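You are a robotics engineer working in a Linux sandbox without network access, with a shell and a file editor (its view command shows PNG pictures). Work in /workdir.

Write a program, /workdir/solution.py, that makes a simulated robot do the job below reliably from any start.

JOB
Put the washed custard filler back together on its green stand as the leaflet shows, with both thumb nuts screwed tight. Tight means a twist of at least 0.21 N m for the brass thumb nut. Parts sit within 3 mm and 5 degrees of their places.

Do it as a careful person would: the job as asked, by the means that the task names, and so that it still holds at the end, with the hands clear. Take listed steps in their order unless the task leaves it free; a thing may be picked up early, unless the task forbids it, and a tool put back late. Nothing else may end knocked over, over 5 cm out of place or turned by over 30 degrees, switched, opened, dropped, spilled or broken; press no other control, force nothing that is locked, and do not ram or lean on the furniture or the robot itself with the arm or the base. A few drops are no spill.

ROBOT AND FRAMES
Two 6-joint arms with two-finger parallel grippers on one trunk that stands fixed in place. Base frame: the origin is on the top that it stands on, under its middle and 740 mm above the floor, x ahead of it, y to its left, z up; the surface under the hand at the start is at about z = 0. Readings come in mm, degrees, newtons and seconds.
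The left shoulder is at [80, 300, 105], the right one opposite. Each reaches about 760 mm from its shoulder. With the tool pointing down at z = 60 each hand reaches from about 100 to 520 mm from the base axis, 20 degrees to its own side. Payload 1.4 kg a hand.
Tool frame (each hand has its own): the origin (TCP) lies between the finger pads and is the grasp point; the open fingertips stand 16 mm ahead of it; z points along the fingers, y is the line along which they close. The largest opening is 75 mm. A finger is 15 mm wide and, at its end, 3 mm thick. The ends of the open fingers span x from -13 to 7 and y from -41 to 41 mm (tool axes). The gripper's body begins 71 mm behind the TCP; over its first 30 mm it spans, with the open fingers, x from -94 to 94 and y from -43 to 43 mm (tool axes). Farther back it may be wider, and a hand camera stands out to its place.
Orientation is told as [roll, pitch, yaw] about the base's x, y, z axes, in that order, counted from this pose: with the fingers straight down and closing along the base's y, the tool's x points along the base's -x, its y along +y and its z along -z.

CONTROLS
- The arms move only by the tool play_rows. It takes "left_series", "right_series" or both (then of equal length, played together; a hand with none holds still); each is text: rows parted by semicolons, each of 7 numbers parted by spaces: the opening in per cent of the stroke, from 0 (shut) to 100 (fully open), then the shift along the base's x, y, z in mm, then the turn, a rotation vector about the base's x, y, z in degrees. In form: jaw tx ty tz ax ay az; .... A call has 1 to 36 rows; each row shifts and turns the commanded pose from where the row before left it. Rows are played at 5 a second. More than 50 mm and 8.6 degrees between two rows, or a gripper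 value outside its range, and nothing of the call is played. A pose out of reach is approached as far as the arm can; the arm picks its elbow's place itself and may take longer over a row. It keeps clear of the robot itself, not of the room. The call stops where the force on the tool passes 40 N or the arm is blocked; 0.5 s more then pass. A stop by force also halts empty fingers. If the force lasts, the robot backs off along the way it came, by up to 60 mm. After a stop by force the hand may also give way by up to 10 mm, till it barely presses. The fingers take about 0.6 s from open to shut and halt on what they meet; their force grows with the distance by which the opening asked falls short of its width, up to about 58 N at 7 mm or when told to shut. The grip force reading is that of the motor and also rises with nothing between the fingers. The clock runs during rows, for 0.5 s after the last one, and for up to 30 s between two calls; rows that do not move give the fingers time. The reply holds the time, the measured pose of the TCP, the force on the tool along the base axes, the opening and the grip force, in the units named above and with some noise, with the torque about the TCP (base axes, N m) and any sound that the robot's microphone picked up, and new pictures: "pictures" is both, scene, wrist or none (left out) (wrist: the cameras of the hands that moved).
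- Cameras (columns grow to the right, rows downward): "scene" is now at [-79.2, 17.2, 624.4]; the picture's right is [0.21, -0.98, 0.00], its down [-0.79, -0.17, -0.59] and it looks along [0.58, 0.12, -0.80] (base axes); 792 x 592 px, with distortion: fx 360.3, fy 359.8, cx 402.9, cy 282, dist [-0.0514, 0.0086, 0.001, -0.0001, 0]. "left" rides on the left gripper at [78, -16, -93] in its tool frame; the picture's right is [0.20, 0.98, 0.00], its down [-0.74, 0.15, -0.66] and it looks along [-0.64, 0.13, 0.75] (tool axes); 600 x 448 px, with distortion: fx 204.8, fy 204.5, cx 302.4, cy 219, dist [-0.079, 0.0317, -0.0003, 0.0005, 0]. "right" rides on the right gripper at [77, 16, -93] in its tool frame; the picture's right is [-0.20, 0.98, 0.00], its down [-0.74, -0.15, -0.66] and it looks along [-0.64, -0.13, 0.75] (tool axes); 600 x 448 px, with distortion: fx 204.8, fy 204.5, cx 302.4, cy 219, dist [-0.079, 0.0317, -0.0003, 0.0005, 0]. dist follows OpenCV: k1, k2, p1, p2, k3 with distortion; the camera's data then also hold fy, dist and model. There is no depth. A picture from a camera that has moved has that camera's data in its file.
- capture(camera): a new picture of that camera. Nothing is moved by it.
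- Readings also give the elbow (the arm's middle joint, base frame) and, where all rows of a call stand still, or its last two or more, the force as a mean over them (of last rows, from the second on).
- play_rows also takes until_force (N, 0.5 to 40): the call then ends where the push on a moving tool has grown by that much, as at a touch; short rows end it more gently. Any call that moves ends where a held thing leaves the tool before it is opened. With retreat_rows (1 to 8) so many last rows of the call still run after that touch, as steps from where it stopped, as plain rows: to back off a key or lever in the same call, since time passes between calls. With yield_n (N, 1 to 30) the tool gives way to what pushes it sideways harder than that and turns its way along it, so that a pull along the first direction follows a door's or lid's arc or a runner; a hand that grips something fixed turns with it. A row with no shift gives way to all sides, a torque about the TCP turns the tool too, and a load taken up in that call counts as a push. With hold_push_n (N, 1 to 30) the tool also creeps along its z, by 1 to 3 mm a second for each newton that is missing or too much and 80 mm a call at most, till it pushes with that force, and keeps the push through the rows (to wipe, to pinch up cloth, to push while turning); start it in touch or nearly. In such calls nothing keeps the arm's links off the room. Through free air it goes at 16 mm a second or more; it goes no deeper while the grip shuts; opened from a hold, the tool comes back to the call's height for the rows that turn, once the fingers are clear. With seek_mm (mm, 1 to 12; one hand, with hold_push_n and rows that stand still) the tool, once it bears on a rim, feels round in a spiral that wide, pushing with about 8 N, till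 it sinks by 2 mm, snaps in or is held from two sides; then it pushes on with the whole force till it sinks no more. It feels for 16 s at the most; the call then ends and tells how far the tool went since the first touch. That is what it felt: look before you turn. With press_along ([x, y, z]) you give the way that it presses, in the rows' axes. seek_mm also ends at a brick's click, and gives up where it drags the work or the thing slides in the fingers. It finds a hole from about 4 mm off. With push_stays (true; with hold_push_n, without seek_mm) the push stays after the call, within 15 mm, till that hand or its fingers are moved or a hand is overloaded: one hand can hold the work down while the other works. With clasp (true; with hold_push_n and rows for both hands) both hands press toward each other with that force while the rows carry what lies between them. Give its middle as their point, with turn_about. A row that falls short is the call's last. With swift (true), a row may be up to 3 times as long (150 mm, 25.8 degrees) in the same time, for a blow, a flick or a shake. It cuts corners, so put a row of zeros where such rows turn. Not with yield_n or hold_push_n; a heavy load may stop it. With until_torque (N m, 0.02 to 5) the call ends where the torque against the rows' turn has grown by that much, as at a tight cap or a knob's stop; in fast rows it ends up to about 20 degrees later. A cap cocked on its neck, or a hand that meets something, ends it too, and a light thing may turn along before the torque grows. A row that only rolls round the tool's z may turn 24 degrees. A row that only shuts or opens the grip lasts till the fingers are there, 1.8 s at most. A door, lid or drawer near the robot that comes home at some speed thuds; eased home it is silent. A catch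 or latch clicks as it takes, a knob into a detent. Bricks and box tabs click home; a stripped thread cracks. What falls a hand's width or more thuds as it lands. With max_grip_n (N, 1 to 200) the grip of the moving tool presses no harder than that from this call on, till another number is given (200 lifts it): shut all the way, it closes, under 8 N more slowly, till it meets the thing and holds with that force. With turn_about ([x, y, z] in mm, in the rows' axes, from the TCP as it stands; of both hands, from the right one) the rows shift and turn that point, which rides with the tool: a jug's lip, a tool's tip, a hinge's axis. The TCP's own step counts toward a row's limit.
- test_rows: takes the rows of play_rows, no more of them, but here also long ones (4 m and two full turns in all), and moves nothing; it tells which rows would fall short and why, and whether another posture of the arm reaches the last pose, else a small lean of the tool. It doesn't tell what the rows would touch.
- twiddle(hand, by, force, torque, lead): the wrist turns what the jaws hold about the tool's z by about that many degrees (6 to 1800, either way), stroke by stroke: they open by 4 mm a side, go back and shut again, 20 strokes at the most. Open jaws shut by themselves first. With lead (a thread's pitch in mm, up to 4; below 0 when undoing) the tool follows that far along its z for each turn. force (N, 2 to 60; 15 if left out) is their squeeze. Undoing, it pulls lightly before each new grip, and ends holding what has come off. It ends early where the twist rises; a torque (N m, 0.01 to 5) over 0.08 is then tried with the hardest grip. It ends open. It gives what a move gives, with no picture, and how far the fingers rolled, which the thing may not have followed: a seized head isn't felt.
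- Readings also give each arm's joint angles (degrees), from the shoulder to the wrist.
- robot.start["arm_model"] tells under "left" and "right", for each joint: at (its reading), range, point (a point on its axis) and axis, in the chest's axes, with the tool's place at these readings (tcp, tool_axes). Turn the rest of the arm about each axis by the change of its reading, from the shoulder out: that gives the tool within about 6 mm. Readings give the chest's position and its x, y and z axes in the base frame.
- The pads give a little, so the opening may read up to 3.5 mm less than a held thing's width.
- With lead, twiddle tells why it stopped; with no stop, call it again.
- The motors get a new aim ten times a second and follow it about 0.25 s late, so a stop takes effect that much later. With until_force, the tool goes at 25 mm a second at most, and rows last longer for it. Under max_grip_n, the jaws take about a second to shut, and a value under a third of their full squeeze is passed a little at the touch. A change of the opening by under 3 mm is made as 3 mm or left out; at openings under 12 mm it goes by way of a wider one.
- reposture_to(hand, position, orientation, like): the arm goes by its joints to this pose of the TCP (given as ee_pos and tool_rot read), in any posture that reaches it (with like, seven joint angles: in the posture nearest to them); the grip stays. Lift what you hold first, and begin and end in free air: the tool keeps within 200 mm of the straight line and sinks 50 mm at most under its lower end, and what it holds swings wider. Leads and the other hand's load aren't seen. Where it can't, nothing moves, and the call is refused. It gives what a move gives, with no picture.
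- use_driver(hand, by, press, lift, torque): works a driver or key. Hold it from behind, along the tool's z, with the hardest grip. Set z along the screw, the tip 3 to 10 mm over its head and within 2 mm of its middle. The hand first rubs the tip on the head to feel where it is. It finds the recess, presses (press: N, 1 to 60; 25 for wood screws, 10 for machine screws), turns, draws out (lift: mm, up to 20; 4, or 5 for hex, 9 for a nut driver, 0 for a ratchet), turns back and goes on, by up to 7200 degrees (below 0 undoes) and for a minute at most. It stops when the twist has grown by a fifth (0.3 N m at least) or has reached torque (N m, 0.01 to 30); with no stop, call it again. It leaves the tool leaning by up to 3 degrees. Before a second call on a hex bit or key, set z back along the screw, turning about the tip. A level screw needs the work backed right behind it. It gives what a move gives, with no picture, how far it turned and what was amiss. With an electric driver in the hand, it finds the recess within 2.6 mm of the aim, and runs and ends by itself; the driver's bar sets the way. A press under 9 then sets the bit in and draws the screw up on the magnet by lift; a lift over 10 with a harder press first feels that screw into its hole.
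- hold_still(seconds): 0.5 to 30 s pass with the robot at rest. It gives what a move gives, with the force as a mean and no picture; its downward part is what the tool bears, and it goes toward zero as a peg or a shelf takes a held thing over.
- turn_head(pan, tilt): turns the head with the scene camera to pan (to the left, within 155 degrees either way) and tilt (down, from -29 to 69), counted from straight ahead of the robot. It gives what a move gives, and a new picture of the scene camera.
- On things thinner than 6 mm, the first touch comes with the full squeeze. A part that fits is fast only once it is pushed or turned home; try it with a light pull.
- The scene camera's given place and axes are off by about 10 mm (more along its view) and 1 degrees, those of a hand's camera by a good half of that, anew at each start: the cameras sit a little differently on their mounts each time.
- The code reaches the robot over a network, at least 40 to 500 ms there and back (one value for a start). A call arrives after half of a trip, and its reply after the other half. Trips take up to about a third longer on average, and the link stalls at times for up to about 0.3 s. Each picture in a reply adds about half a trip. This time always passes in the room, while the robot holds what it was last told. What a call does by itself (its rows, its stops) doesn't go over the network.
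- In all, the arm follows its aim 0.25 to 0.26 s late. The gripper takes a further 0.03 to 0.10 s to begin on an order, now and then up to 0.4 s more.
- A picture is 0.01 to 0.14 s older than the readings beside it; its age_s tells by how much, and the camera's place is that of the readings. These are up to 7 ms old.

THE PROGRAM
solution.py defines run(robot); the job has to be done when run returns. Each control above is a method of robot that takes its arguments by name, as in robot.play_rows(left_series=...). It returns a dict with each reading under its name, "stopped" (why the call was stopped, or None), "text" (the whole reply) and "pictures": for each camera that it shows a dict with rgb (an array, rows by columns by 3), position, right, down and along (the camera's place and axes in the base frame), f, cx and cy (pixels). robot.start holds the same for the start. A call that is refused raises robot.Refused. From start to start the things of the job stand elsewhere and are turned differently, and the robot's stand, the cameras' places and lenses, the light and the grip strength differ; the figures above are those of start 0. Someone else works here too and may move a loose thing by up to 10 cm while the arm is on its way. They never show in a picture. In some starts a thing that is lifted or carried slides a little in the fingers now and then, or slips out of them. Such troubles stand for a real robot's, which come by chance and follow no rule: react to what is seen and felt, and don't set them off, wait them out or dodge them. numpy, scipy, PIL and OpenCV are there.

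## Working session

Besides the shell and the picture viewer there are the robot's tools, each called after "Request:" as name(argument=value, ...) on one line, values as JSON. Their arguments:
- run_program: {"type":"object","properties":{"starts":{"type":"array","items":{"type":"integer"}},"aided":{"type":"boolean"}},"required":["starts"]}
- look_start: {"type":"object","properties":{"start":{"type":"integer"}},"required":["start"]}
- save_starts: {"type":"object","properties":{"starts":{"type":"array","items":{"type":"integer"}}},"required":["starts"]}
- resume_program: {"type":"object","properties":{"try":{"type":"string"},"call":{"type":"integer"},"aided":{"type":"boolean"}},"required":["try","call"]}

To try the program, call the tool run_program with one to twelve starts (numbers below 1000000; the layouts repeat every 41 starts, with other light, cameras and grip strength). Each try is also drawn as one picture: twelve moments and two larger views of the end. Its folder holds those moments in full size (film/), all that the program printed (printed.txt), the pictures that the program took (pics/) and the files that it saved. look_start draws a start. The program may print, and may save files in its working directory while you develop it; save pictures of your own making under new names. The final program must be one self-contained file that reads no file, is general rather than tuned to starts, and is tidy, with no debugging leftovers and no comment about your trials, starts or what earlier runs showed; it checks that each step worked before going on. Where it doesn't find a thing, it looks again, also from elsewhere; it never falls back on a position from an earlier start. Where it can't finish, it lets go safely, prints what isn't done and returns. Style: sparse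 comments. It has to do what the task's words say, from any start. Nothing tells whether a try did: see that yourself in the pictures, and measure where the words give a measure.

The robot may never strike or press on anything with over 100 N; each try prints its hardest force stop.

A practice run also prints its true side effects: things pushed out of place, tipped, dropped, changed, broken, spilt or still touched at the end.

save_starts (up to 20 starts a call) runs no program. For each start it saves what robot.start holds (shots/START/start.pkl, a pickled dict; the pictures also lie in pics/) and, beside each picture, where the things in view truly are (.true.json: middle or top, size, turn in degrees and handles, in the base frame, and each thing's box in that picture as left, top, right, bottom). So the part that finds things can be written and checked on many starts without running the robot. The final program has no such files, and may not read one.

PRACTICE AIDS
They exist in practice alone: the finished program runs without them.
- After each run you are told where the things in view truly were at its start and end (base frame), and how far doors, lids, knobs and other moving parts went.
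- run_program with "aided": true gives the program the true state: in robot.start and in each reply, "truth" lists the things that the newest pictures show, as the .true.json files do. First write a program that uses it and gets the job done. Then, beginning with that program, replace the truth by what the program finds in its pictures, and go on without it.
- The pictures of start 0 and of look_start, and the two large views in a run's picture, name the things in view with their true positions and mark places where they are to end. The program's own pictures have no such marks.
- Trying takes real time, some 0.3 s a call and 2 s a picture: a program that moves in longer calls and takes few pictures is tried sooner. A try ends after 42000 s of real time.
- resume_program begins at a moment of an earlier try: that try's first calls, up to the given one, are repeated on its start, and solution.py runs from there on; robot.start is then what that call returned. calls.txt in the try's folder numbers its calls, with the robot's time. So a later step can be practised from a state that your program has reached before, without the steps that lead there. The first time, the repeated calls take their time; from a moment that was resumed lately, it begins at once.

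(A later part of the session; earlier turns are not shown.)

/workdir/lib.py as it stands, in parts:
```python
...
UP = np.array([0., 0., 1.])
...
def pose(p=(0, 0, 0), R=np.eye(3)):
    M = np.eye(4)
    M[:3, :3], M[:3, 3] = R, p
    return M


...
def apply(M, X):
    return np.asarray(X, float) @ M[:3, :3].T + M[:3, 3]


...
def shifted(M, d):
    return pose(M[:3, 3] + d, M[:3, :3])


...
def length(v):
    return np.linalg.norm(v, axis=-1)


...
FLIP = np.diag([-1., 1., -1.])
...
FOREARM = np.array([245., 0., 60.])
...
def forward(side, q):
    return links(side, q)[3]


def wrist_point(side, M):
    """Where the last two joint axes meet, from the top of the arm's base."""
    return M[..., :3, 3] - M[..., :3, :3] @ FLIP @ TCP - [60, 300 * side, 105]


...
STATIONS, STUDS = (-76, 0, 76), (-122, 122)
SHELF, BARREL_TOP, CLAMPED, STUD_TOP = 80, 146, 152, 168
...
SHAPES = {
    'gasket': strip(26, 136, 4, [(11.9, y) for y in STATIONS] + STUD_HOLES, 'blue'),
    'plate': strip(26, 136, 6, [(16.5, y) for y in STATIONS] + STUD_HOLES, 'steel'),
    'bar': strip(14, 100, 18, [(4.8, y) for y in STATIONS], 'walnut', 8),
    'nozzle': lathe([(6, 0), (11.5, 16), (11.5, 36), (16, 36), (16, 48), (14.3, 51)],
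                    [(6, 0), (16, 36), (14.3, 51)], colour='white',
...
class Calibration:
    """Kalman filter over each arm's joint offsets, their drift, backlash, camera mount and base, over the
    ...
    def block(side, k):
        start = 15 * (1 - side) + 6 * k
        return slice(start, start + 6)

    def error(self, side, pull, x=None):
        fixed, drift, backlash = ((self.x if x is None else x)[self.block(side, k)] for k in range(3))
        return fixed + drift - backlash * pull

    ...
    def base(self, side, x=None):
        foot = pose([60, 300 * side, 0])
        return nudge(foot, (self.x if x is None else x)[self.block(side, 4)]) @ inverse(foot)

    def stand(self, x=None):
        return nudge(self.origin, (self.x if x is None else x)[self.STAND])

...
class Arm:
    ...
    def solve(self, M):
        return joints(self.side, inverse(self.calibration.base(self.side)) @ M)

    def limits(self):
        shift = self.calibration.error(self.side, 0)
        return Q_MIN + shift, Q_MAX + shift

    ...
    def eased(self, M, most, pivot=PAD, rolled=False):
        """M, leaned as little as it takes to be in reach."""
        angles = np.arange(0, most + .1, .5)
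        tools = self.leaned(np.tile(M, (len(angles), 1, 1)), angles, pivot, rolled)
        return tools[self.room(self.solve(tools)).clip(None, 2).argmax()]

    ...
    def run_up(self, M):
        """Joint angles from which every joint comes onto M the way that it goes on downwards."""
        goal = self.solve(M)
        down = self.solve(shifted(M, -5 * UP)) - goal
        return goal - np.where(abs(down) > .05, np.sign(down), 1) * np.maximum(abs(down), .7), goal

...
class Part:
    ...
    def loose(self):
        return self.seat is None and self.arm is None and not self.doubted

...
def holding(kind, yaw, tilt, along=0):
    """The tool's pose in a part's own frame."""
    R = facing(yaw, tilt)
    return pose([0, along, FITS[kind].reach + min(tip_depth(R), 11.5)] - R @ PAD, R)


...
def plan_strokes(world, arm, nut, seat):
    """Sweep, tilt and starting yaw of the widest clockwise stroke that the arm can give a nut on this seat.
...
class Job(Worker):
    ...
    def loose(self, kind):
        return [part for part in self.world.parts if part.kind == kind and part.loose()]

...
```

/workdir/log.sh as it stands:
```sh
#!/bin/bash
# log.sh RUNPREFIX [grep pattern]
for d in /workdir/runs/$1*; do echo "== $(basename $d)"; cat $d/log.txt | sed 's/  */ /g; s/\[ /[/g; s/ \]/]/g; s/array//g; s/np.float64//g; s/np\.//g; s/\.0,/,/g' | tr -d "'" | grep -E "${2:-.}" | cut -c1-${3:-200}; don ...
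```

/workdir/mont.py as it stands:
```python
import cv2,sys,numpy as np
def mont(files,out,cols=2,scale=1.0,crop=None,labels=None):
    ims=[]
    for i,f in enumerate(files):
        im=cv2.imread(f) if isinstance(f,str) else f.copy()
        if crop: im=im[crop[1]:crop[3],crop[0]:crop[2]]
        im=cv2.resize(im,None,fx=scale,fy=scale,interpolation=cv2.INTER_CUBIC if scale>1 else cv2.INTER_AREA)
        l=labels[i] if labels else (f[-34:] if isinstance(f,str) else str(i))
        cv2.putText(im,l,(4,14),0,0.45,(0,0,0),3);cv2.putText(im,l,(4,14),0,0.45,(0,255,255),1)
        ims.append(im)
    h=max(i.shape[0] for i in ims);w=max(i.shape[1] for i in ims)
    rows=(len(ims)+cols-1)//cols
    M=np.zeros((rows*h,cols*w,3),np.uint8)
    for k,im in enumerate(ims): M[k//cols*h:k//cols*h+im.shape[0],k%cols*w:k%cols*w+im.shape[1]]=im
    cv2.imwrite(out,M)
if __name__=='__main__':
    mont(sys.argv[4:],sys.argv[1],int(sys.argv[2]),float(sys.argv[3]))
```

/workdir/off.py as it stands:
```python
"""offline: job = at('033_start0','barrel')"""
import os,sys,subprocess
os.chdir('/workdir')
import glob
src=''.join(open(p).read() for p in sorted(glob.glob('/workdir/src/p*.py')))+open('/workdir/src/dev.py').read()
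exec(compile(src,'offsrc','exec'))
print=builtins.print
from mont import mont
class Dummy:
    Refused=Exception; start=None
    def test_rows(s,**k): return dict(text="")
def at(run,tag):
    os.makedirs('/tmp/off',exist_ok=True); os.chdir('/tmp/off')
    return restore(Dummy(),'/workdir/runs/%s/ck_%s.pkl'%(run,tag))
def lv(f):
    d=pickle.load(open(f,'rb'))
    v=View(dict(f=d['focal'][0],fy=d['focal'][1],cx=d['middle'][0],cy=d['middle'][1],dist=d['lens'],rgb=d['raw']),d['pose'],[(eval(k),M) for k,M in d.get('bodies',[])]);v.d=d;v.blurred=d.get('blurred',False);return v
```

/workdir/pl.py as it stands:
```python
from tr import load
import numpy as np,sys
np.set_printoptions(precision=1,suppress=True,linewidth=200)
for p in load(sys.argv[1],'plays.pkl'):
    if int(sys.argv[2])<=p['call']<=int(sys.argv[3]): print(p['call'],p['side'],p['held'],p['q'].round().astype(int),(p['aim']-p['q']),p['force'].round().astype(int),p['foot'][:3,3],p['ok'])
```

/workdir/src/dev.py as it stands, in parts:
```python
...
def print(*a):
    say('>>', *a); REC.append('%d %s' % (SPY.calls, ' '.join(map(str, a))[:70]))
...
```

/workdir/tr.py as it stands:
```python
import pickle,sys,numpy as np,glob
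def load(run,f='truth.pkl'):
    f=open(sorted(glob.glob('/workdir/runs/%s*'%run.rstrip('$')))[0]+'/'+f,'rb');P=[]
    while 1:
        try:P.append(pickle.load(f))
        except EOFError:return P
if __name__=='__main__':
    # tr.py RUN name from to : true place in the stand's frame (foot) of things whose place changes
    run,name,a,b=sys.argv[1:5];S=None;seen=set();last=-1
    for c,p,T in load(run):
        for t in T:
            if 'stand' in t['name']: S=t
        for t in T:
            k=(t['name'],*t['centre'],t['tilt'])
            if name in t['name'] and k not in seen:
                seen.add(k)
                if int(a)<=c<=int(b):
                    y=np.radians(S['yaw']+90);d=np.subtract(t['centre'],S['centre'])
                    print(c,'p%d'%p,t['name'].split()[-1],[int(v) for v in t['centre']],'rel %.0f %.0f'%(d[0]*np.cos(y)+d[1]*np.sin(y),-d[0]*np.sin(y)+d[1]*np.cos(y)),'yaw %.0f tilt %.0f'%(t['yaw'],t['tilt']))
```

```bash
cd /workdir && cat > g9.py <<'E'
from tr import load
from lib import *
import glob,os,pickle
out=[]
for d in sorted(glob.glob('runs/05[4-8]*')+glob.glob('runs/061*')):
    if not os.path.exists(d+'/ck_gasket.pkl') or not os.path.exists(d+'/truth.pkl'): continue
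    ck=pickle.load(open(d+'/ck_gasket.pkl','rb'));c=Calibration();c.__dict__.update(ck['cal'])
    P={p['call']:p for p in load(d[5:],'plays.pkl')}
    for f in sorted(glob.glob(d+'/v/*')):
        k=f.split('/')[-1][4:-4]
        if k not in('nozzle','barrel','piston','valve'): continue
        v=pickle.load(open(f,'rb'));X=apply(v['M'],SHAPES[k].centre)
        ts=[t for t in v['truth'] if t['name'].endswith(k)]
        if not ts or v['call'] not in P: continue
        t=min(ts,key=lambda t:length(t['centre']-X));p=P[v['call']]
        if length(t['centre']-X)<35: out.append(dict(run=d[5:],f=f,call=v['call'],side=p['side'],q=p['q'],aim=p['aim'],X=X,T=np.array(t['centre']),x=c.x,cam=v['pose'],kind=k))
pickle.dump(out,open('sight.pkl','wb'));print(len(out))
E
python g9.py; cat > /tmp/a.py <<'E'
from lib import *
import pickle
np.set_printoptions(precision=1,suppress=True,linewidth=200)
S=pickle.load(open('sight.pkl','rb'));R=[]
for a,b in zip(S,S[1:]):
    if a['run']==b['run'] and a['side']==b['side'] and length(a['T']-b['T'])<1 and b['call']-a['call']<5:
        s=a['side'];u=(a['T']-[60,300*s,0])*[1,1,0];u/=length(u);B=a['x'][Calibration.block(s,4)][:3];w=np.cross(UP,u)
        e=a['X']-b['X'];R.append((a['q'][2],b['q'][2],B@u,B@w,B[2],e@u,e@w,e[2],a['run'],a['call']))
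R.sort()
for r in R[:42]: print(np.array(r[:2]),np.array(r[2:5]),np.array(r[5:8]),r[8:])
A=np.array([r[:8] for r in R])
for lo,hi in (20,26),(26,32),(32,40),(40,50),(50,60),(60,80),(80,110),(110,180):
    m=(A[:,0]>lo)&(A[:,0]<=hi);print(lo,m.sum(),np.polyfit(A[m,2],A[m,5],1).round(2).tolist(),A[m,5].std().round(1))
E
./py /tmp/a.py
```

```text
879
[16.9 36.1] [  5.5 -16.4  -4.9] [ 6.  -2.3 -0.9] ('055_start1', 470)
[17.4 47. ] [-2.4 -0.5 -0.6] [-0.2 -0.  -0.3] ('061_start3', 62)
[19.5 41.4] [  5.9 -10.6   2.1] [2.7 0.8 0.5] ('058_start12', 240)
[20.4 87.6] [10.3 -6.3 -2.4] [11.6 -2.8 -0.2] ('055_start36', 193)
[23.8 43.7] [-9.5  4.7  0.9] [-0.3  4.3  0.3] ('055_start23', 515)
[24.8 38. ] [-4.1 -4.3 -2.2] [ 0.3  0.6 -0.5] ('054_start19', 72)
[25.4 40.1] [-3.5  8.3  3.5] [ 2.2 -1.4  0.2] ('055_start14', 71)
[25.4 58.9] [20.8  6.  -2.7] [11.7 -4.3  0.1] ('058_start12', 419)
[25.5 43.8] [ 5.7 -0.7  1.7] [ 0.2 -0.3  0.2] ('055_start24', 594)
[27.  29.2] [-7.3  7.8  0.9] [ 0.6 -0.  -1. ] ('055_start23', 535)
[27.  45.6] [-3.7  1.3  1. ] [ 0.2  0.  -0. ] ('058_start4', 132)
[27.6 46.9] [-5.3  9.3  0.9] [-0.1  0.3 -0.7] ('055_start23', 159)
[28.8 45.6] [-4.9 -1.3 -1.7] [ 0.3 -0.4 -0.2] ('055_start27', 537)
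[29.9 51.9] [-2.6  1.2 -2.4] [ 0.4  0.4 -0.9] ('058_start3', 76)
[30.  35.4] [ 2.5 -0.1 -0.7] [ 1.6  1.  -1.1] ('061_start20', 229)
[30.2 43.4] [-1.   4.7 -4.3] [0.5 1.3 0.5] ('054_start6', 177)
[30.2 39.6] [-5.3  5.   0.6] [ 2.1  0.2 -1. ] ('058_start7', 79)
[30.4 46.2] [-5.5  5.7  1.4] [-0.2  0.2 -0.9] ('055_start2', 516)
[30.6 49.9] [-4.2  5.9  0.9] [ 0.3  0.8 -0.3] ('055_start24', 62)
[30.8 47. ] [-4.2  8.   3.5] [1.9 0.4 0.5] ('055_start14', 178)
[31.1 51.1] [-6.2 -2.4 -0.1] [ 1.4  0.2 -0.7] ('058_start21', 405)
[32.  44.5] [-2.4  1.6 -2.4] [ 0.6  0.6 -0.2] ('058_start3', 112)
[32.4 48.3] [-4.6  4.  -0.4] [ 1.   0.9 -0.5] ('055_start10', 59)
[33.9 58.9] [ 4.7 -3.3  1.7] [ 0.5 -0.3  0.2] ('055_start24', 43)
[34.1 32.9] [-4.5  2.2 -1.7] [ 0.4  0.4 -0.2] ('055_start27', 561)
[34.1 50.9] [-4.4 -3.7 -1. ] [-0.1 -0.3  0. ] ('061_start21', 62)
[34.4 38.7] [ 7.7  2.  -1.5] [-0.2 -0.2  0. ] ('055_start1', 492)
[34.4 47.7] [21.6 -1.4 -2.7] [ 2.9 -4.6  0.2] ('058_start12', 304)
[34.4 51. ] [ 0.9 -5.8 -0.3] [0.6 1.1 0.5] ('061_start20', 59)
[34.5 49.7] [ 6.  -7.8 -2.2] [ 0.6  0.1 -0.1] ('054_start5', 122)
[34.7 45.4] [ 7.8 10.5  0. ] [ 5.9 -0.1 -0.4] ('061_start25', 522)
[34.8 40.9] [-6.9  2.8 -1.4] [ 1.2 -1.1  0.2] ('055_start9', 40)
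[35.  51.3] [-7.4  1.5  0.8] [ 0.5  1.5 -0.3] ('061_start7', 177)
[35.9 48.9] [7.1 0.9 2.2] [0.5 0.  0.2] ('054_start17', 71)
[36.  51.1] [-1.5 -0.2 -0.6] [ 0.2 -0.3 -0.7] ('058_start3', 249)
[36.2 42.8] [10.  -5.2 -3.2] [ 4.5 -0.8 -0.6] ('054_start36', 169)
[36.4 53.6] [ 1.6 -4.6 -0.1] [ 1.2  2.3 -0.4] ('058_start20', 69)
[37. 55.] [1.1 3.6 3.5] [ 1.3  0.4 -1.3] ('058_start15', 104)
[37.2 42.3] [-6.8  3.4  0.8] [ 1.   1.9 -0.6] ('061_start7', 78)
[37.7 40.4] [-4.4 -2.5 -1.7] [ 0.2 -1.  -0. ] ('055_start27', 514)
[38.6 55.9] [ 0.5  4.8 -4.3] [-0.6  1.7 -0.1] ('054_start6', 73)
[38.7 49.6] [ 2.5 -0.3 -0.7] [1.3 0.8 0.4] ('061_start20', 210)
20 6 [0.44, 2.86] 5.3
26 13 [0.05, 0.94] 0.7
32 22 [0.1, 0.93] 1.5
40 29 [0.06, 0.35] 1.0
50 37 [0.06, 0.44] 1.5
60 54 [0.03, 0.09] 0.9
80 122 [0.04, -0.11] 2.5
110 142 [0.0, 0.11] 0.8
```

```bash
cd /workdir && cat > /tmp/a.py <<'E'
from lib import *
import pickle
np.set_printoptions(precision=1,suppress=True,linewidth=200)
S=pickle.load(open('sight.pkl','rb'));R=[]
def spare(side,M):
    R, w = M[..., :3, :3] @ FLIP, wrist_point(side, M)
    swing = np.arctan2(w[..., 1], w[..., 0]);c, s = np.cos(swing), np.sin(swing)
    pitch = np.arctan2((c * R[0] + s * R[1])[2], R[2, 2])
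    return 264+length(FOREARM)-np.hypot(np.hypot(w[0], w[1]) - 20 + 74 * np.sin(pitch),w[2] + 74 * np.cos(pitch))
def sp(a):
    c=Calibration();c.x=a['x'];s=a['side'];F=forward(s,a['q']+c.error(s,0));return spare(s,c.base(s)@F),spare(s,F),spare(s,forward(s,a['q']))
for a,b in zip(S,S[1:]):
    if a['run']==b['run'] and a['side']==b['side'] and length(a['T']-b['T'])<1 and b['call']-a['call']<5:
        s=a['side'];u=(a['T']-[60,300*s,0])*[1,1,0];u/=length(u);w=np.cross(UP,u)
        e=a['X']-b['X'];R.append((*sp(a),sp(b)[0],e@u,e@w,e[2],a['run'],a['call']))
R.sort()
for r in R[:26]: print(np.array(r[:3]),round(r[3]),np.array(r[4:7]),r[7:])
print([(np.array(r[:7]),r[7:]) for r in R[26:] if np.hypot(r[4],r[5])>3.5])
E
./py /tmp/a.py | sed 's/array//g; s/  */ /g'
```

```text
[-12.5 2.8 2.7] 24 [11.7 -4.3 0.1] ('058_start12', 419)
[-8.6 8.6 8.4] 6 [ 2.9 -4.6 0.2] ('058_start12', 304)
[-6.6 0.9 0.9] 97 [11.6 -2.8 -0.2] ('055_start36', 193)
[-4.5 1. 0.7] 11 [2.7 0.8 0.5] ('058_start12', 240)
[-1.3 3.1 2.7] 14 [ 0.2 -0.3 0.2] ('055_start24', 594)
[-1.1 0.2 0.2] 8 [ 6. -2.3 -0.9] ('055_start1', 470)
[2.9 0.2 0.3] 24 [-0.2 -0. -0.3] ('061_start3', 62)
[3. 8.5 8.3] 7 [-0.2 -0.2 0. ] ('055_start1', 492)
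[ 3.5 10.3 9.6] 18 [0.5 0. 0.2] ('054_start17', 71)
[3.6 9.5 8.6] 15 [ 5.9 -0.1 -0.4] ('061_start25', 522)
[ 3.7 10. 9.8] 10 [ 4.5 -0.8 -0.6] ('054_start36', 169)
[4. 5.2 5.2] 8 [ 1.6 1. -1.1] ('061_start20', 229)
[4.3 8.6 8.5] 21 [ 0.6 0.1 -0.1] ('054_start5', 122)
[5. 2.8 2.6] 17 [ 2.2 -1.4 0.2] ('055_start14', 71)
[5.1 8.6 7.9] 38 [ 0.5 -0.3 0.2] ('055_start24', 43)
[6.4 3.5 3.4] 23 [ 0.2 0. -0. ] ('058_start4', 132)
[7.2 2.2 2.4] 16 [ 0.3 0.6 -0.5] ('054_start19', 72)
[7.8 3.8 3.7] 26 [-0.1 0.3 -0.7] ('055_start23', 159)
[8. 8.3 8.4] 27 [0.6 1.1 0.5] ('061_start20', 59)
[8.3 4.7 5.3] 20 [0.5 1.3 0.5] ('054_start6', 177)
[8.9 5.8 5.7] 25 [1.9 0.4 0.5] ('055_start14', 178)
[9. 3.5 3.4] 10 [ 0.6 -0. -1. ] ('055_start23', 535)
[ 9.1 10. 10.1] 30 [ 1.2 2.3 -0.4] ('058_start20', 69)
[9.2 4.8 5.1] 32 [ 0.4 0.4 -0.9] ('058_start3', 76)
[9.9 5.7 5.4] 26 [-0.2 0.2 -0.9] ('055_start2', 516)
[9.9 5.8 5.6] 30 [ 0.3 0.8 -0.3] ('055_start24', 62)
[(([10.4, 2. , 2. , 26.2, -0.3, 4.3, 0.3]), ('055_start23', 515)), (([16.6, 32.8, 30.4, 37.5, 5.6, -1.9, -0.4]), ('061_start12', 504)), (([24.5, 40.2, 39.5, 20.2, 3.9, 0.4, 0.7]), ('058_start12', 422)), (([ 34.2, 33.6, 33.7, 116.3, 5.1, -6.9, -7.8]), ('058_start20', 252)), (([ 71. , 69.6, 69.8, 159.5, -5.2, 9.4, -4.6]), ('058_start20', 125)), (([116.3, 115.7, 115.9, 51.1, -7.5, 18.5, 11.4]), ('058_start20', 254)), (([153.5, 153. , 152.7, 280.5, -26.2, -0.5, 12.7]), ('055_start23', 96)), (([225.6, 222.6, 223. , 252.4, 1.8, 3.6, -0.3]), ('055_start27', 176)), (([232.4, 230.2, 229.8, 252.9, 7.8, 2.6, 0.8]), ('058_start18', 278))]
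```

```bash
cd /workdir && cat > /tmp/a.py <<'E'
from off import *
job=at('061_start20','plate');c=job.calibration;w=job.world
for n,y in zip(job.loose('nut'),STUDS): n.seat=pose([0,y,159.5])
for n in [p for p in w.parts if p.kind=='nut']:
  for arm in job.arms:
    seat=c.stand()@pose([0,n.seat[1,3],CLAMPED]);sw,tilt,yaw=plan_strokes(w,arm,n,seat)
    M=seat@holding('nut',yaw,tilt);H=arm.eased(shifted(M,33.5*UP),16)
    print(n.seat[1,3],arm.name,sw,tilt,yaw,arm.solve(M),arm.solve(shifted(M,33.5*UP)),arm.solve(H),arm.run_up(H)[0],arm.limits()[1])
E
./py /tmp/a.py; ./log.sh 061_start16 . 200 | grep -v '^\[.* q ' | sed -n '/checkpoint piston/,$p' | grep -v '~\|\^' | head -50; python pl.py 061_start16 585 600
```

```text
-122.0 left 90 38 -10.0 [ 59.02  37.02  48.26  68.46 117.67  43.95] [ 58.97  45.07  25.59  83.06 117.65  43.9 ] [ 58.99  43.15  29.36  80.71 117.71  43.9 ] [ 58.29  44.91  24.86  83.45 117.01  43.2 ] [169.41 114.31 171.34  84.68 173.63 110.72]
-122.0 right 120 24 -267.5 [ 29.09  15.72  75.93  78.22  67.78 -62.6 ] [ 29.02  18.3   64.58  87.02  67.77 -62.66] [ 28.95  15.96  67.94  84.    67.61 -62.69] [ 28.25  16.66  66.16  85.35  66.91 -63.39] [168.92 115.03 170.68  86.5  174.89 117.08]
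122.0 left 120 24 -327.5 [ 32.05   9.08  83.88  77.16 111.2   64.04] [ 31.99  11.2   73.48  85.42 111.18  63.97] [ 32.09   8.55  76.96  82.14 111.4   64.08] [ 31.39   9.25  75.33  83.38 110.7   63.38] [169.41 114.31 171.34  84.68 173.63 110.72]
122.0 right 90 45 -260.0 [ 48.22  42.75  42.04  64.37  54.84 -42.81] [ 48.16    nan    nan    nan  54.81 -42.87] [ 48.1   47.94  24.87  74.85  54.61 -42.78] [ 47.4   50.19  19.34  78.13  53.91 -43.48] [168.92 115.03 170.68  86.5  174.89 117.08]
[546 1522s p116] checkpoint piston
[548 1532s p117] gauge True [0.83 0.29 0.44] jump [2.04 -0.38 1.45 0.08 -0.17 -0.12] stand [347.68 210.18] 170.42
[557 1555s p119] pick (bar, right, [215, -38, -0.0], 45/-58)
[595 1682s p142] Traceback (most recent call last):
 File "solution.py", line 2571, in whole
 try: _run(SPY)
 File "solution.py", line 2397, in run
 job.fill(kind)
 File "solution.py", line 2563, in fi
 if s.free(kind) or kind == nut and not s.clamped: _fi(s, kind); checkpoint(s, kind)
 File "solution.py", line 2379, in fill
 self.persist(advance, lambda: not self.free(kind) and (self.clamped or kind != nut), 16 + 3 * len(STEPS[kind]))
 File "solution.py", line 2366, in persist
 action()
 File "solution.py", line 2377, in advance
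 return self.install(kind) if self.free(kind) else self.clamp()
 File "solution.py", line 2323, in install
 self.mount(self.pick(part, *self.goal(kind, y)), [y, *free])
 File "solution.py", line 2290, in mount
 if not self.insert(arm, seat):
 File "solution.py", line 2267, in insert
 place = self.enter(arm, seat)
 File "solution.py", line 2529, in w
 r = f(*a, **k); say(name, show(a, r)); return r
 File "solution.py", line 2162, in enter
 self.inspect(arm)
 File "solution.py", line 2131, in inspect
 self.world.weigh(self.look(arm), arm)
 File "solution.py", line 1747, in look
 view.gauged = self.world.gauge(view)
 File "solution.py", line 2455, in g
 Q = (quality([view], s.reference, M)); jump = offset(view.pose @ before, M)
 File "solution.py", line 55, in offset
 spin = Rotation.from_matrix(A[:3, :3] @ B[:3, :3].T).as_rotvec(degrees=True)
 File "scipy/spatial/transform/_rotation.pyx", line 1159, in scipy.spatial.transform._rotation.Rotation.from_matrix
 u, s, vh = gufunc(a, signature=signature)
 raise LinAlgError("SVD did not converge")
numpy.linalg.LinAlgError: SVD did not converge
585 -1 bar [ 54  36  40  62  73 -22] [-0.   0.1  0.  -0.6 -0.2 -0. ] [-3 -4 -3] [  0.7  -4.1 217. ] True
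586 -1 bar [ 54  42  29  71  73 -23] [ 0.5 -3.7  3.7 -3.7  0.6  1.3] [3 3 2] [ -1.5   2.8 211.4] True
587 -1 bar [ 54  36  41  62  73 -22] [ 0.4 -2.2  1.8 -2.1  0.3  1.1] [3 3 2] [ -0.2   1.5 207. ] True
588 -1 bar [ 54  39  35  66  73 -23] [-0.1 -0.   0.4 -0.9 -0.4  0.1] [-3 -4 -4] [ -1.   -0.9 215.1] True
589 -1 bar [ 55  43  26  72  74 -23] [ 0.2 -2.8  2.2 -2.8  0.4  1.2] [3 4 2] [  4.5  -0.  213.9] True
590 -1 bar [ 55  43  26  73  74 -23] [ 0.3 -2.7  2.3 -2.9  0.4  1.4] [3 3 1] [  2.    2.  213.6] True
591 -1 bar [ 54  39  36  66  73 -22] [-0.3 -2.5  2.2 -2.  -1.2  1.1] [3 4 3] [ -0.3  -0.8 203.3] True
592 -1 bar [ 54  46  20  74  73 -22] [-0.3 -1.7  4.  -2.5 -0.5  0. ] [-1 -1  0] [  0.1  -5.2 217.4] True
593 -1 bar [ 57  47  18  76  79 -25] [ 0.  -6.5  9.1 -6.6  0.2  1.1] [2 3 0] [  2.8  -4.3 208.5] True
594 -1 bar [ 56  42  27  71  79 -25] [ 0.5 -2.2  1.1 -2.5  0.6  1.3] [2 2 1] [ -3.4   0.1 215.3] True
595 -1 bar [                  55 -9223372036854775808 -9223372036854775808 -9223372036854775808                   74                  -23] [-0.3  nan  nan  nan -0.8  1.3] [ 0 -1  4] [nan nan nan] True/workdir/pl.py:5: RuntimeWarning: invalid value encountered in cast
  if int(sys.argv[2])<=p['call']<=int(sys.argv[3]): print(p['call'],p['side'],p['held'],p['q'].round().astype(int),(p['aim']-p['q']),p['force'].round().astype(int),p['foot'][:3,3],p['ok'])
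```

```bash
cd /workdir && for s in 25 7 12; do ./log.sh 061_start$s . 160 | grep -v '^\[.* q ' | sed -n '/checkpoint piston/,$p' | grep '^\[' | head -24; done; python pl.py 061_start25 520 556 | cut -c1-110
```

```text
[540 1557s p130] checkpoint piston
[550 1588s p133] pick (bar, right, [480, -52, 16.0], 53/57)
[553 1600s p135] >> the right hand has met something
[563 1629s p137] put_down None
[565 1642s p138] >> the bar cannot be taken as planned
[634 1702s p141] pick (bar, right, [488, -49, 15.0], 24/0)
[644 1731s p144] put_down None
[644 1731s p144] relay (bar, True, [275, -25, 9.0], 0)
[653 1761s p146] pick (bar, left, [270, -2, 7.0], 28/43)
[656 1769s p147] >> the left hand has met something
[704 1911s p178] enter (bar, False)
[714 1940s p180] put_down None
[724 1962s p181] push False
[737 1988s p183] push False
[749 2014s p185] Traceback (most recent call last):
[522 1339s p108] checkpoint piston
[524 1348s p109] gauge True [0.59 0.22 0.28] jump [2.62 0.12 1.62 0.16 -0.38 -0.44] stand [315.76 251.] 0.4
[533 1369s p111] pick (bar, right, [471, -123, 1.0], 45/57)
[534 1375s p112] gauge True [0.84 0.6 0.19] jump [-0.42 -1.12 -2.62 -0.27 0.09 0.59] stand [315.85 251.1] -0.09
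[535 1376s p112] !! play_rows None {right hand out of reach, approached as far as the arm can: "row 1 (row 1: the arm cant take that pose from this posture; sho
[535 1376s p112] >> the right hand has met something
[540 1391s p114] gauge True [0.66 0.07 0.28] jump [-1.35 1.93 1.89 0.19 -0.18 1.49] stand [317.7 249.97] -1.57
[546 1402s p115] put_down None
[547 1405s p116] gauge True [0.7 0.14 0.58] jump [2.27 -2.34 1.46 0.21 -0.07 -1.29] stand [316.31 252.96] -0.35
[549 1410s p117] gauge True [0.55 0.04 0.56] jump [1.47 -0.59 -2.27 -0.21 0.07 -0.23] stand [315.63 252.51] -0.21
[553 1418s p117] pick (bar, right, [260, -56, 16.0], 53/45)
[558 1436s p120] enter (bar, ([-0.1, -0.4, -0.]))
[564 1444s p120] push True
[567 1450s p121] on_seat (bar, 0, 0.1)
[567 1450s p121] checkpoint bar
[568 1456s p121] >> The filler is together and both nuts are tight.
[568 1470s p136] checkpoint piston
[577 1496s p138] pick (bar, right, [537, -161, 5.0], 54/14)
[579 1506s p139] gauge True [0.85 0.86 0.2] jump [2.85 -1.58 -1.5 -0.15 -0.07 -0.33] stand [347.86 197.04] 176.54
[626 1634s p168] enter (bar, False)
[627 1636s p168] >> no place to put the bar down
[632 1648s p171] enter (bar, ([0.3, -0.1, -0.]))
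[638 1656s p171] push False
[641 1662s p172] on_seat (bar, 0, -0.8)
[641 1662s p172] checkpoint bar
[642 1668s p172] >> The filler is together and both nuts are tight.
520 1 piston [27  6 84 69 87 -1] [-0.4  0.3  0.6  0.1  0.3 -0.2] [0 0 0] [ -0.3 -78.1 117.5] True
521 1 None [27 10 65 83 87 -1] [-0.1  0.5 -0.4  0.5  0.1 -0.6] [-2  2 -3] [  1.5 -77.2 232.8] True
522 1 None [ 24  45  35  82  78 -36] [-0.7  0.2  0.8 -0.1 -0.7 -0.8] [-5  2 -3] [ 135.1 -125.1  137.1] True
523 1 None [ 23  44  41  77  77 -37] [-0.5 -1.9  0.5 -0.5 -0.6 -0.5] [ 6 -4  2] [ 142.7 -120.   119.7] True
524 1 None [ 23  43  45  74  78 -35] [ 0.4 -2.   1.3 -1.1  0.5  0.3] [ 4 -1  2] [ 141.9 -119.7  112.2] True
525 1 None [ 23  43  45  74  78 -36] [ 0.6 -1.9  1.1 -1.   0.9  0.5] [ 4 -1  2] [ 142.1 -120.8  111.7] True
526 1 None [ 24  39  64  60  78 -36] [ 0.6 -2.1  1.  -1.3  0.7 -0. ] [ 5 -1  1] [ 135.  -118.1   58.5] True
527 1 None [ 24  39  66  58  78 -36] [ 0.5  1.3  0.4 -0.9  0.6  0.5] [-1  1  0] [ 134.2 -118.6   53.6] True
528 1 None [ 24  39  65  58  78 -35] [ 0.4  1.2  0.4 -0.5  0.6  0.3] [0 0 0] [ 137.2 -120.3   54. ] True
529 1 None [ 24  39  65  58  78 -35] [ 0.4  1.3  0.4 -0.4  0.6  0.3] [0 0 5] [ 137.5 -120.3   53.9] True
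530 1 piston [ 23  40  54  67  78 -35] [-0.   0.8 -0.4  0.4 -0.1  0.1] [-5  2 -2] [ 138.6 -119.7   40. ] True
531 1 piston [ 0  0 80 79 90  2] [-0.5 -1.1  0.1  1.2  0.4  0.3] [3 0 2] [  1.5  75.9 163.2] True
532 1 piston [ 0  0 82 78 89  2] [ 0.5 -1.5  1.  -0.9  0.8  0.5] [2 1 2] [ -0.2  76.5 155.8] True
533 1 piston [ 0 -2 87 74 89  2] [ 0.5 -1.3  0.8 -0.9  0.7  0.4] [2 0 2] [ -0.6  75.9 142. ] True
534 1 piston [ 0 -2 89 72 88  1] [-0.2 -0.4  0.5  0.7 -0.7 -0.6] [2 0 1] [ -0.1  74.8 133.9] True
535 1 piston [-1 -2 91 71 89  2] [-0.4 -1.   0.9  0.2  0.8  0.3] [ 3 -1  1] [ -0.8  75.8 124.9] True
536 1 piston [ 0 -3 94 69 88  1] [-0.1 -0.5  1.   0.2 -0.5 -0.6] [2 0 3] [ -0.9  74.5 118.3] True
537 1 piston [-1 -3 94 68 89  2] [-0.4  0.6 -0.2 -0.2  0.8  0.3] [-1  0 -2] [ -0.8  75.4 118.1] True
538 1 piston [ 0 -3 94 69 89  2] [-0.3  0.2 -0.1 -0.3  0.5  0.3] [ 0  0 -1] [ -0.6  75.2 118.3] True
539 1 piston [ 0 -3 94 69 89  2] [-0.3  0.2 -0.1 -0.3  0.3  0.3] [-1  0 -1] [ -0.6  75.4 118.3] True
540 1 None [ 0  1 74 82 89  2] [ 0.   0.4 -0.1  0.4  0.  -0. ] [-3  0 -4] [  3.8  75.4 235. ] True
541 1 None [  0 -43  89  39  88  -1] [-0.6 -0.2  1.1 -1.5 -0.3 -0.5] [0 0 2] [-53.8  72.  471.5] True
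542 -1 None [ 12  15  98  32  48 -47] [ 0.   0.3  1.4 -2.  -1.1  0.4] [ 0 -1  2] [ 103.5 -342.   115.6] True
543 -1 None [ 12  18 107  21  47 -46] [-0.5  0.2  2.1 -2.5 -1.5  1.3] [0 0 2] [ 100.1 -342.8   65.9] True
544 -1 None [ 13  18 109  17  48 -45] [ 0.   0.5  1.2 -1.1  0.7  0.9] [0 0 0] [  97.2 -336.7   52. ] True
545 -1 None [ 13  18 109  17  48 -45] [ 0.1  0.5  1.6 -2.   0.4  1.2] [0 0 2] [  97.5 -340.7   52.9] True
546 -1 None [ 14  17 118   5  51 -47] [ 0.3 -1.7  1.4 -2.2  0.8  0.2] [4 0 0] [  95.9 -339.8   31.8] True
547 -1 None [ 14  17 119   3  51 -46] [ 0.   0.7  1.4 -1.7  0.6  0.9] [ 0 -1  2] [  96.2 -337.1   28.7] True
548 -1 None [ 14  17 119   3  52 -46] [-0.   0.4  1.5 -1.9  0.6  0.9] [0 0 1] [  96.1 -337.9   25.9] True
549 -1 None [ 14  17 119   3  52 -45] [-0.1  0.5  1.5 -1.7  0.4  0.6] [-1 -1  2] [  96.4 -337.6   25.9] True
550 -1 bar [ 14  13 113  13  52 -46] [ 0.  -2.1 -0.3 -0.7 -0.6  0.1] [ 1 -1 -2] [ 121.3 -284.9   56.5] True
551 -1 bar [ 56  25  60  46  61 -24] [ 0.3 -0.3  0.7 -1.   0.7  1.1] [-2 -3 -3] [-64.3   4.7 221.9] True
552 -1 bar [ 53  46  22  68  68 -34] [-0.4 -0.7  2.6 -0.5  1.1 -0.5] [-2 -2 -1] [  1.8   7.6 229. ] True
553 -1 bar [ 53  46  21  70  66 -33] [ 0.3 -2.6  4.5 -2.7  0.7  1. ] [-1 -1 -2] [ -0.4   1.3 231.1] True
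554 -1 bar [ 53  47  16  72  67 -33] [ 0.2 -2.5  5.7 -3.7 -0.   0.3] [0 1 1] [ -1.2  -0.  245.3] True
555 -1 bar [ 16  17 106  24  58 -48] [-0.2 -2.   1.3 -2.8 -1.3  0.3] [ 4  1 -1] [ 119.6 -290.5   57.1] True
556 -1 bar [ 17  18 108  20  59 -46] [ 0.   0.4  1.  -1.8 -0.   0.6] [ 0 -1  0] [ 118.3 -283.1   41.2] True
```

```bash
cd /workdir && python pl.py 061_start25 650 668 | cut -c1-110; python tr.py 061_start25 bar 640 672 | grep -v barrel | head -24; ls runs/061_start25/o | grep -E '^(14[4-9]|15[0-1])'; python acc2.py 061
```

```text
650 1 None [ 60  12 116  13  93  -4] [ 0.6  0.8  0.8 -0.7  0.6  0.5] [1 0 1] [ -69.6 -264.4   21.8] True
651 1 None [ 60  12 117  12  93  -4] [ 0.5  1.   0.4 -0.5  0.6  0.7] [1 1 1] [ -71.3 -263.7   21.8] True
652 1 None [ 60  12 117  12  92  -4] [ 0.3  1.   0.4 -0.4  1.   0.4] [-1  0  1] [ -74.6 -265.7   21.7] True
653 1 bar [ 60   9 110  21  92  -4] [-0.2 -1.8 -0.6  0.   0.  -0.5] [ 0  0 -2] [ -89.6 -229.    47.4] True
654 1 bar [57 19 97 30 85 -3] [-0.4  0.7 -0.9  0.6 -0.7  0.4] [-2  3 -2] [ -81.9 -250.6   42.1] True
655 1 bar [57 20 99 28 86 -2] [ 0.5  0.8  0.7 -1.   0.6  0.6] [1 0 1] [ -83.6 -247.7   27.9] True
656 1 bar [58 23 98 28 86 -2] [ 0.6  3.2  1.9 -4.2  0.5  0.6] [ 0  5 13] [ -85.3 -244.8   22.2] True
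657 1 bar [57 22 98 28 86 -2] [ 0.3  0.4  0.4 -0.9  0.4  0.4] [-1  2  3] [ -85.5 -245.    22.1] True
658 1 bar [ 23  -9  87  82  66 -63] [-0.1  0.3  0.8  0.1  0.8 -0.3] [ 0 -1  0] [-59.   -0.3 219.2] True
659 1 bar [ 14  14  63  82  65 -73] [-0.2  0.6 -0.6  0.3 -0.6 -0.4] [-3  0 -3] [ 66.6  -0.2 220.2] True
660 1 bar [ 18   3  76  83  66 -68] [ 0.3 -1.2  0.6 -0.9  0.5  0.2] [3 1 2] [ -1.6   0.9 219.6] True
661 1 bar [ 17   3  77  83  64 -68] [ 0.6 -1.2  0.5 -0.7  0.9  0.5] [3 0 1] [ -0.9   1.6 210.5] True
662 1 bar [ 17   4  77  83  64 -69] [ 0.6 -1.4  0.7 -0.8  0.9  0.7] [2 0 2] [  0.3   0.2 210.2] True
663 1 bar [ 17   4  78  83  63 -69] [-0.7  1.5  1.4 -0.6 -1.2 -0.6] [1 1 8] [  0.5  -2.  205.3] True
664 1 bar [ 18   3  77  83  64 -69] [ 0.5 -0.9 -1.1  0.4  0.7  0.6] [ 0  1 -2] [ -0.9  -1.2 214.1] True
665 1 bar [ 18   4  77  83  65 -69] [ 0.4 -1.3  0.8 -1.1  0.5  0.7] [2 0 0] [ -0.9   0.3 211.8] True
666 1 bar [ 17   4  78  82  63 -69] [-0.6  1.7  1.1 -0.3 -0.9 -0.8] [-3 -1  6] [  0.8  -1.6 205. ] True
667 1 bar [ 18   3  77  82  64 -68] [ 0.  -1.  -1.   0.3  0.4  0.1] [ 1  0 -1] [ -1.8  -3.6 214.3] True
668 1 bar [ 17   3  77  83  64 -68] [ 0.4 -1.2  0.6 -0.8  0.7  0.4] [4 0 2] [ -1.2   0.3 210.3] True
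640 p143 bar [281, -30, 22] rel -85 -248 yaw -61 tilt 7
641 p143 bar [282, -29, 21] rel -84 -247 yaw -61 tilt 8
652 p146 bar [280, -30, 23] rel -86 -248 yaw -62 tilt 10
653 p146 bar [282, -32, 64] rel -84 -250 yaw -62 tilt 10
654 p146 bar [294, -53, 57] rel -73 -272 yaw -61 tilt 2
655 p147 bar [292, -50, 42] rel -74 -269 yaw -61 tilt 1
656 p147 bar [293, -53, 30] rel -74 -272 yaw -60 tilt 0
658 p148 bar [297, 188, 229] rel -61 -31 yaw -88 tilt 6
659 p149 bar [422, 191, 229] rel 64 -32 yaw -89 tilt 9
660 p150 bar [356, 192, 228] rel -2 -29 yaw -88 tilt 6
661 p150 bar [355, 193, 220] rel -3 -28 yaw -88 tilt 4
662 p150 bar [356, 191, 220] rel -2 -30 yaw -88 tilt 4
663 p151 bar [357, 189, 215] rel -1 -32 yaw -88 tilt 3
664 p152 bar [355, 190, 224] rel -3 -31 yaw -89 tilt 5
665 p152 bar [355, 191, 221] rel -3 -30 yaw -88 tilt 4
666 p153 bar [358, 189, 215] rel -0 -32 yaw -88 tilt 3
667 p154 bar [355, 189, 224] rel -3 -32 yaw -88 tilt 5
668 p154 bar [355, 191, 220] rel -3 -30 yaw -88 tilt 4
669 p155 bar [356, 191, 215] rel -2 -30 yaw -88 tilt 3
670 p156 bar [356, 193, 224] rel -2 -28 yaw -88 tilt 4
671 p156 bar [354, 192, 219] rel -4 -29 yaw -88 tilt 4
672 p157 bar [355, 189, 215] rel -3 -32 yaw -88 tilt 3
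145_bar.jpg
146_bar.jpg
147_held.jpg
148_held.jpg
149_held.jpg
149_stand.jpg
150_held.jpg
150_stand.jpg
151_held.jpg
061_start12 63 29 gasket err[-1,2,-1] l2/2; 49 nozzle err[-3,0,-1] l0/1; 148 valve err[-2,0,-1] l1/1; 192 barrel err[-3,0,-1] l0/0; 286 nut err[-3,1,-1] l0/0; 290 nut err[-4,0,-1] l0/0; 293 nut err[-4,0,-1] l1/1
061_start15 34 105 nozzle err[2,-1,3] l1/1; 198 barrel err[2,-2,0] l1/1; 546 piston err[0,-2,-1] l0/0; 570 bar err[0,-1,2] l0/0
061_start16 53 474 piston err[-2,0,-2] l1/1; 531 piston err[-2,1,-1] l1/1; 592 bar err[4,2,2] l3/2
061_start18 30 460 piston err[2,2,-1] l0/1; 464 piston err[2,1,-1] l0/1
061_start20 27 
061_start21 23 223 plate err[5,-2,3] l1/1; 226 plate JUMP[3,0,6,0,2]
061_start25 73 551 bar err[0,-1,14] l9/0; 552 bar err[-2,1,14] l11/11; 556 bar err[1,4,14] l7/10; 655 bar err[-12,27,0] l2/1; 658 bar err[0,31,-1] l5/6; 659 bar err[0,33,0] l9/9; 660 bar err[-1,30,0] l5/6
061_start3 34 27 gasket err[1,-2,1] l1/1; 30 gasket err[-1,0,2] l0/1; 32 gasket err[1,-2,2] l1/0; 212 plate err[1,-1,2] l0/0; 570 bar err[-2,2,1] l0/1
061_start4 11 
061_start7 31 451 piston err[2,0,-1] l0/0; 501 piston err[2,0,-2] l1/1; 504 piston err[2,0,-2] l1/1; 555 bar err[2,0,1] l1/2; 558 bar err[2,0,2] l0/1
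```

```bash
cd /workdir && python mont.py /tmp/m.jpg 2 .8 runs/061_start25/o/{146_bar,147_held,150_held}.jpg runs/061_start12/o/145_held.jpg; python pl.py 061_start12 577 592 | cut -c1-110; python tr.py 061_start12 'push bar' 577 592; grep -n "'bar'" -A3 src/p2_shapes.py
```

```text
577 -1 bar [ 29  56  43  81 138  78] [-0.3 -1.9 -1.8  2.1 -0.2  0.4] [ 1  1 -3] [-212.2  344.1   40.8] True
579 -1 bar [ 59  23  65  38  66 -17] [ 0.5  0.6  0.  -1.1  0.1  0.1] [-1  0  2] [ 65.8  -0.9 215.5] True
580 -1 bar [ 52  36  46  45  62 -21] [-0.1  0.1  0.2  0.1  0.8  0. ] [-2 -2 -2] [ -5.8  -3.9 223.8] True
581 -1 bar [ 53  34  50  43  62 -21] [ 0.5 -2.8  1.5 -2.2  1.   1.2] [2 1 1] [ -1.1  -0.5 208.1] True
582 -1 bar [ 53  32  56  39  62 -20] [ 0.4 -2.3  1.3 -1.8  1.   0.7] [3 3 2] [  0.9  -0.4 202.3] True
583 -1 bar [ 53  34  51  42  62 -20] [ 0.   0.3 -0.5  0.1 -0.4 -0. ] [-2 -4 -2] [ -2.2  -4.  214.1] True
584 -1 bar [ 53  34  51  43  62 -20] [ 0.4 -2.7  1.1 -1.8  0.8  1.2] [4 4 2] [  0.5  -1.3 210. ] True
585 -1 bar [ 53  32  55  39  62 -20] [ 0.4 -2.   1.4 -1.6  0.8  1.1] [3 4 2] [ -0.9   0.1 207.4] True
586 -1 bar [ 53  33  52  41  62 -20] [ 0.   0.2 -0.  -0.3 -0.4 -0. ] [-3 -4 -3] [ -4.3  -3.  215.2] True
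587 -1 bar [ 53  34  51  43  62 -20] [ 0.5 -2.5  1.  -1.9  1.   1.2] [4 4 2] [ -0.5   1.5 210.8] True
588 -1 bar [ 53  34  52  43  62 -20] [ 0.5 -2.5  0.7 -1.6  0.9  1. ] [3 4 2] [  0.6  -0.1 209.1] True
589 -1 bar [ 53  32  55  39  62 -20] [ 0.3 -2.3  1.9 -1.5  0.6  1.2] [4 3 2] [  1.4  -3.5 208.7] True
590 -1 bar [ 53  33  52  41  62 -20] [ 0.1  0.6 -0.9  0.3 -0.2  0.1] [-3 -4 -3] [ -1.9  -5.9 215.1] True
591 -1 bar [ 53  33  52  42  63 -20] [ 0.3 -2.7  1.2 -2.   0.7  1.1] [4 4 1] [  2.8  -1.3 211. ] True
592 -1 bar [ 53  33  52  42  62 -20] [ 0.5 -2.7  1.3 -2.1  1.1  1.3] [4 4 2] [ -0.7   1.1 210.8] True
577 p138 bar [536, -156, 56] rel 210 -334 yaw -54 tilt 12
578 p138 bar [310, 181, 299] rel -39 -14 yaw 82 tilt 8
579 p139 bar [287, 187, 232] rel -62 -9 yaw 87 tilt 1
580 p140 bar [357, 195, 233] rel 7 3 yaw 86 tilt 2
581 p140 bar [352, 193, 217] rel 2 1 yaw 86 tilt 1
582 p141 bar [350, 193, 211] rel -0 1 yaw 86 tilt 1
583 p142 bar [353, 196, 224] rel 3 4 yaw 86 tilt 1
584 p142 bar [351, 193, 219] rel 1 1 yaw 86 tilt 1
585 p143 bar [352, 191, 216] rel 2 -1 yaw 85 tilt 1
586 p144 bar [355, 195, 225] rel 5 3 yaw 85 tilt 2
587 p144 bar [351, 191, 219] rel 1 -1 yaw 86 tilt 0
588 p144 bar [350, 192, 216] rel 0 0 yaw 85 tilt 1
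589 p145 bar [350, 195, 214] rel -0 3 yaw 86 tilt 1
590 p146 bar [352, 198, 224] rel 2 6 yaw 86 tilt 2
591 p146 bar [349, 193, 220] rel -1 1 yaw 86 tilt 0
129:    'bar': strip(14, 100, 18, [(4.8, y) for y in STATIONS], 'walnut', 8),
130-    'nozzle': lathe([(6, 0), (11.5, 16), (11.5, 36), (16, 36), (16, 48), (14.3, 51)],
131-                    [(6, 0), (16, 36), (14.3, 51)], colour='white',
132-                    marks=[ring(14.3, 51), *[ring(5.9, 51)] * 3, *[ring(3.7, 0)] * 4]),
```

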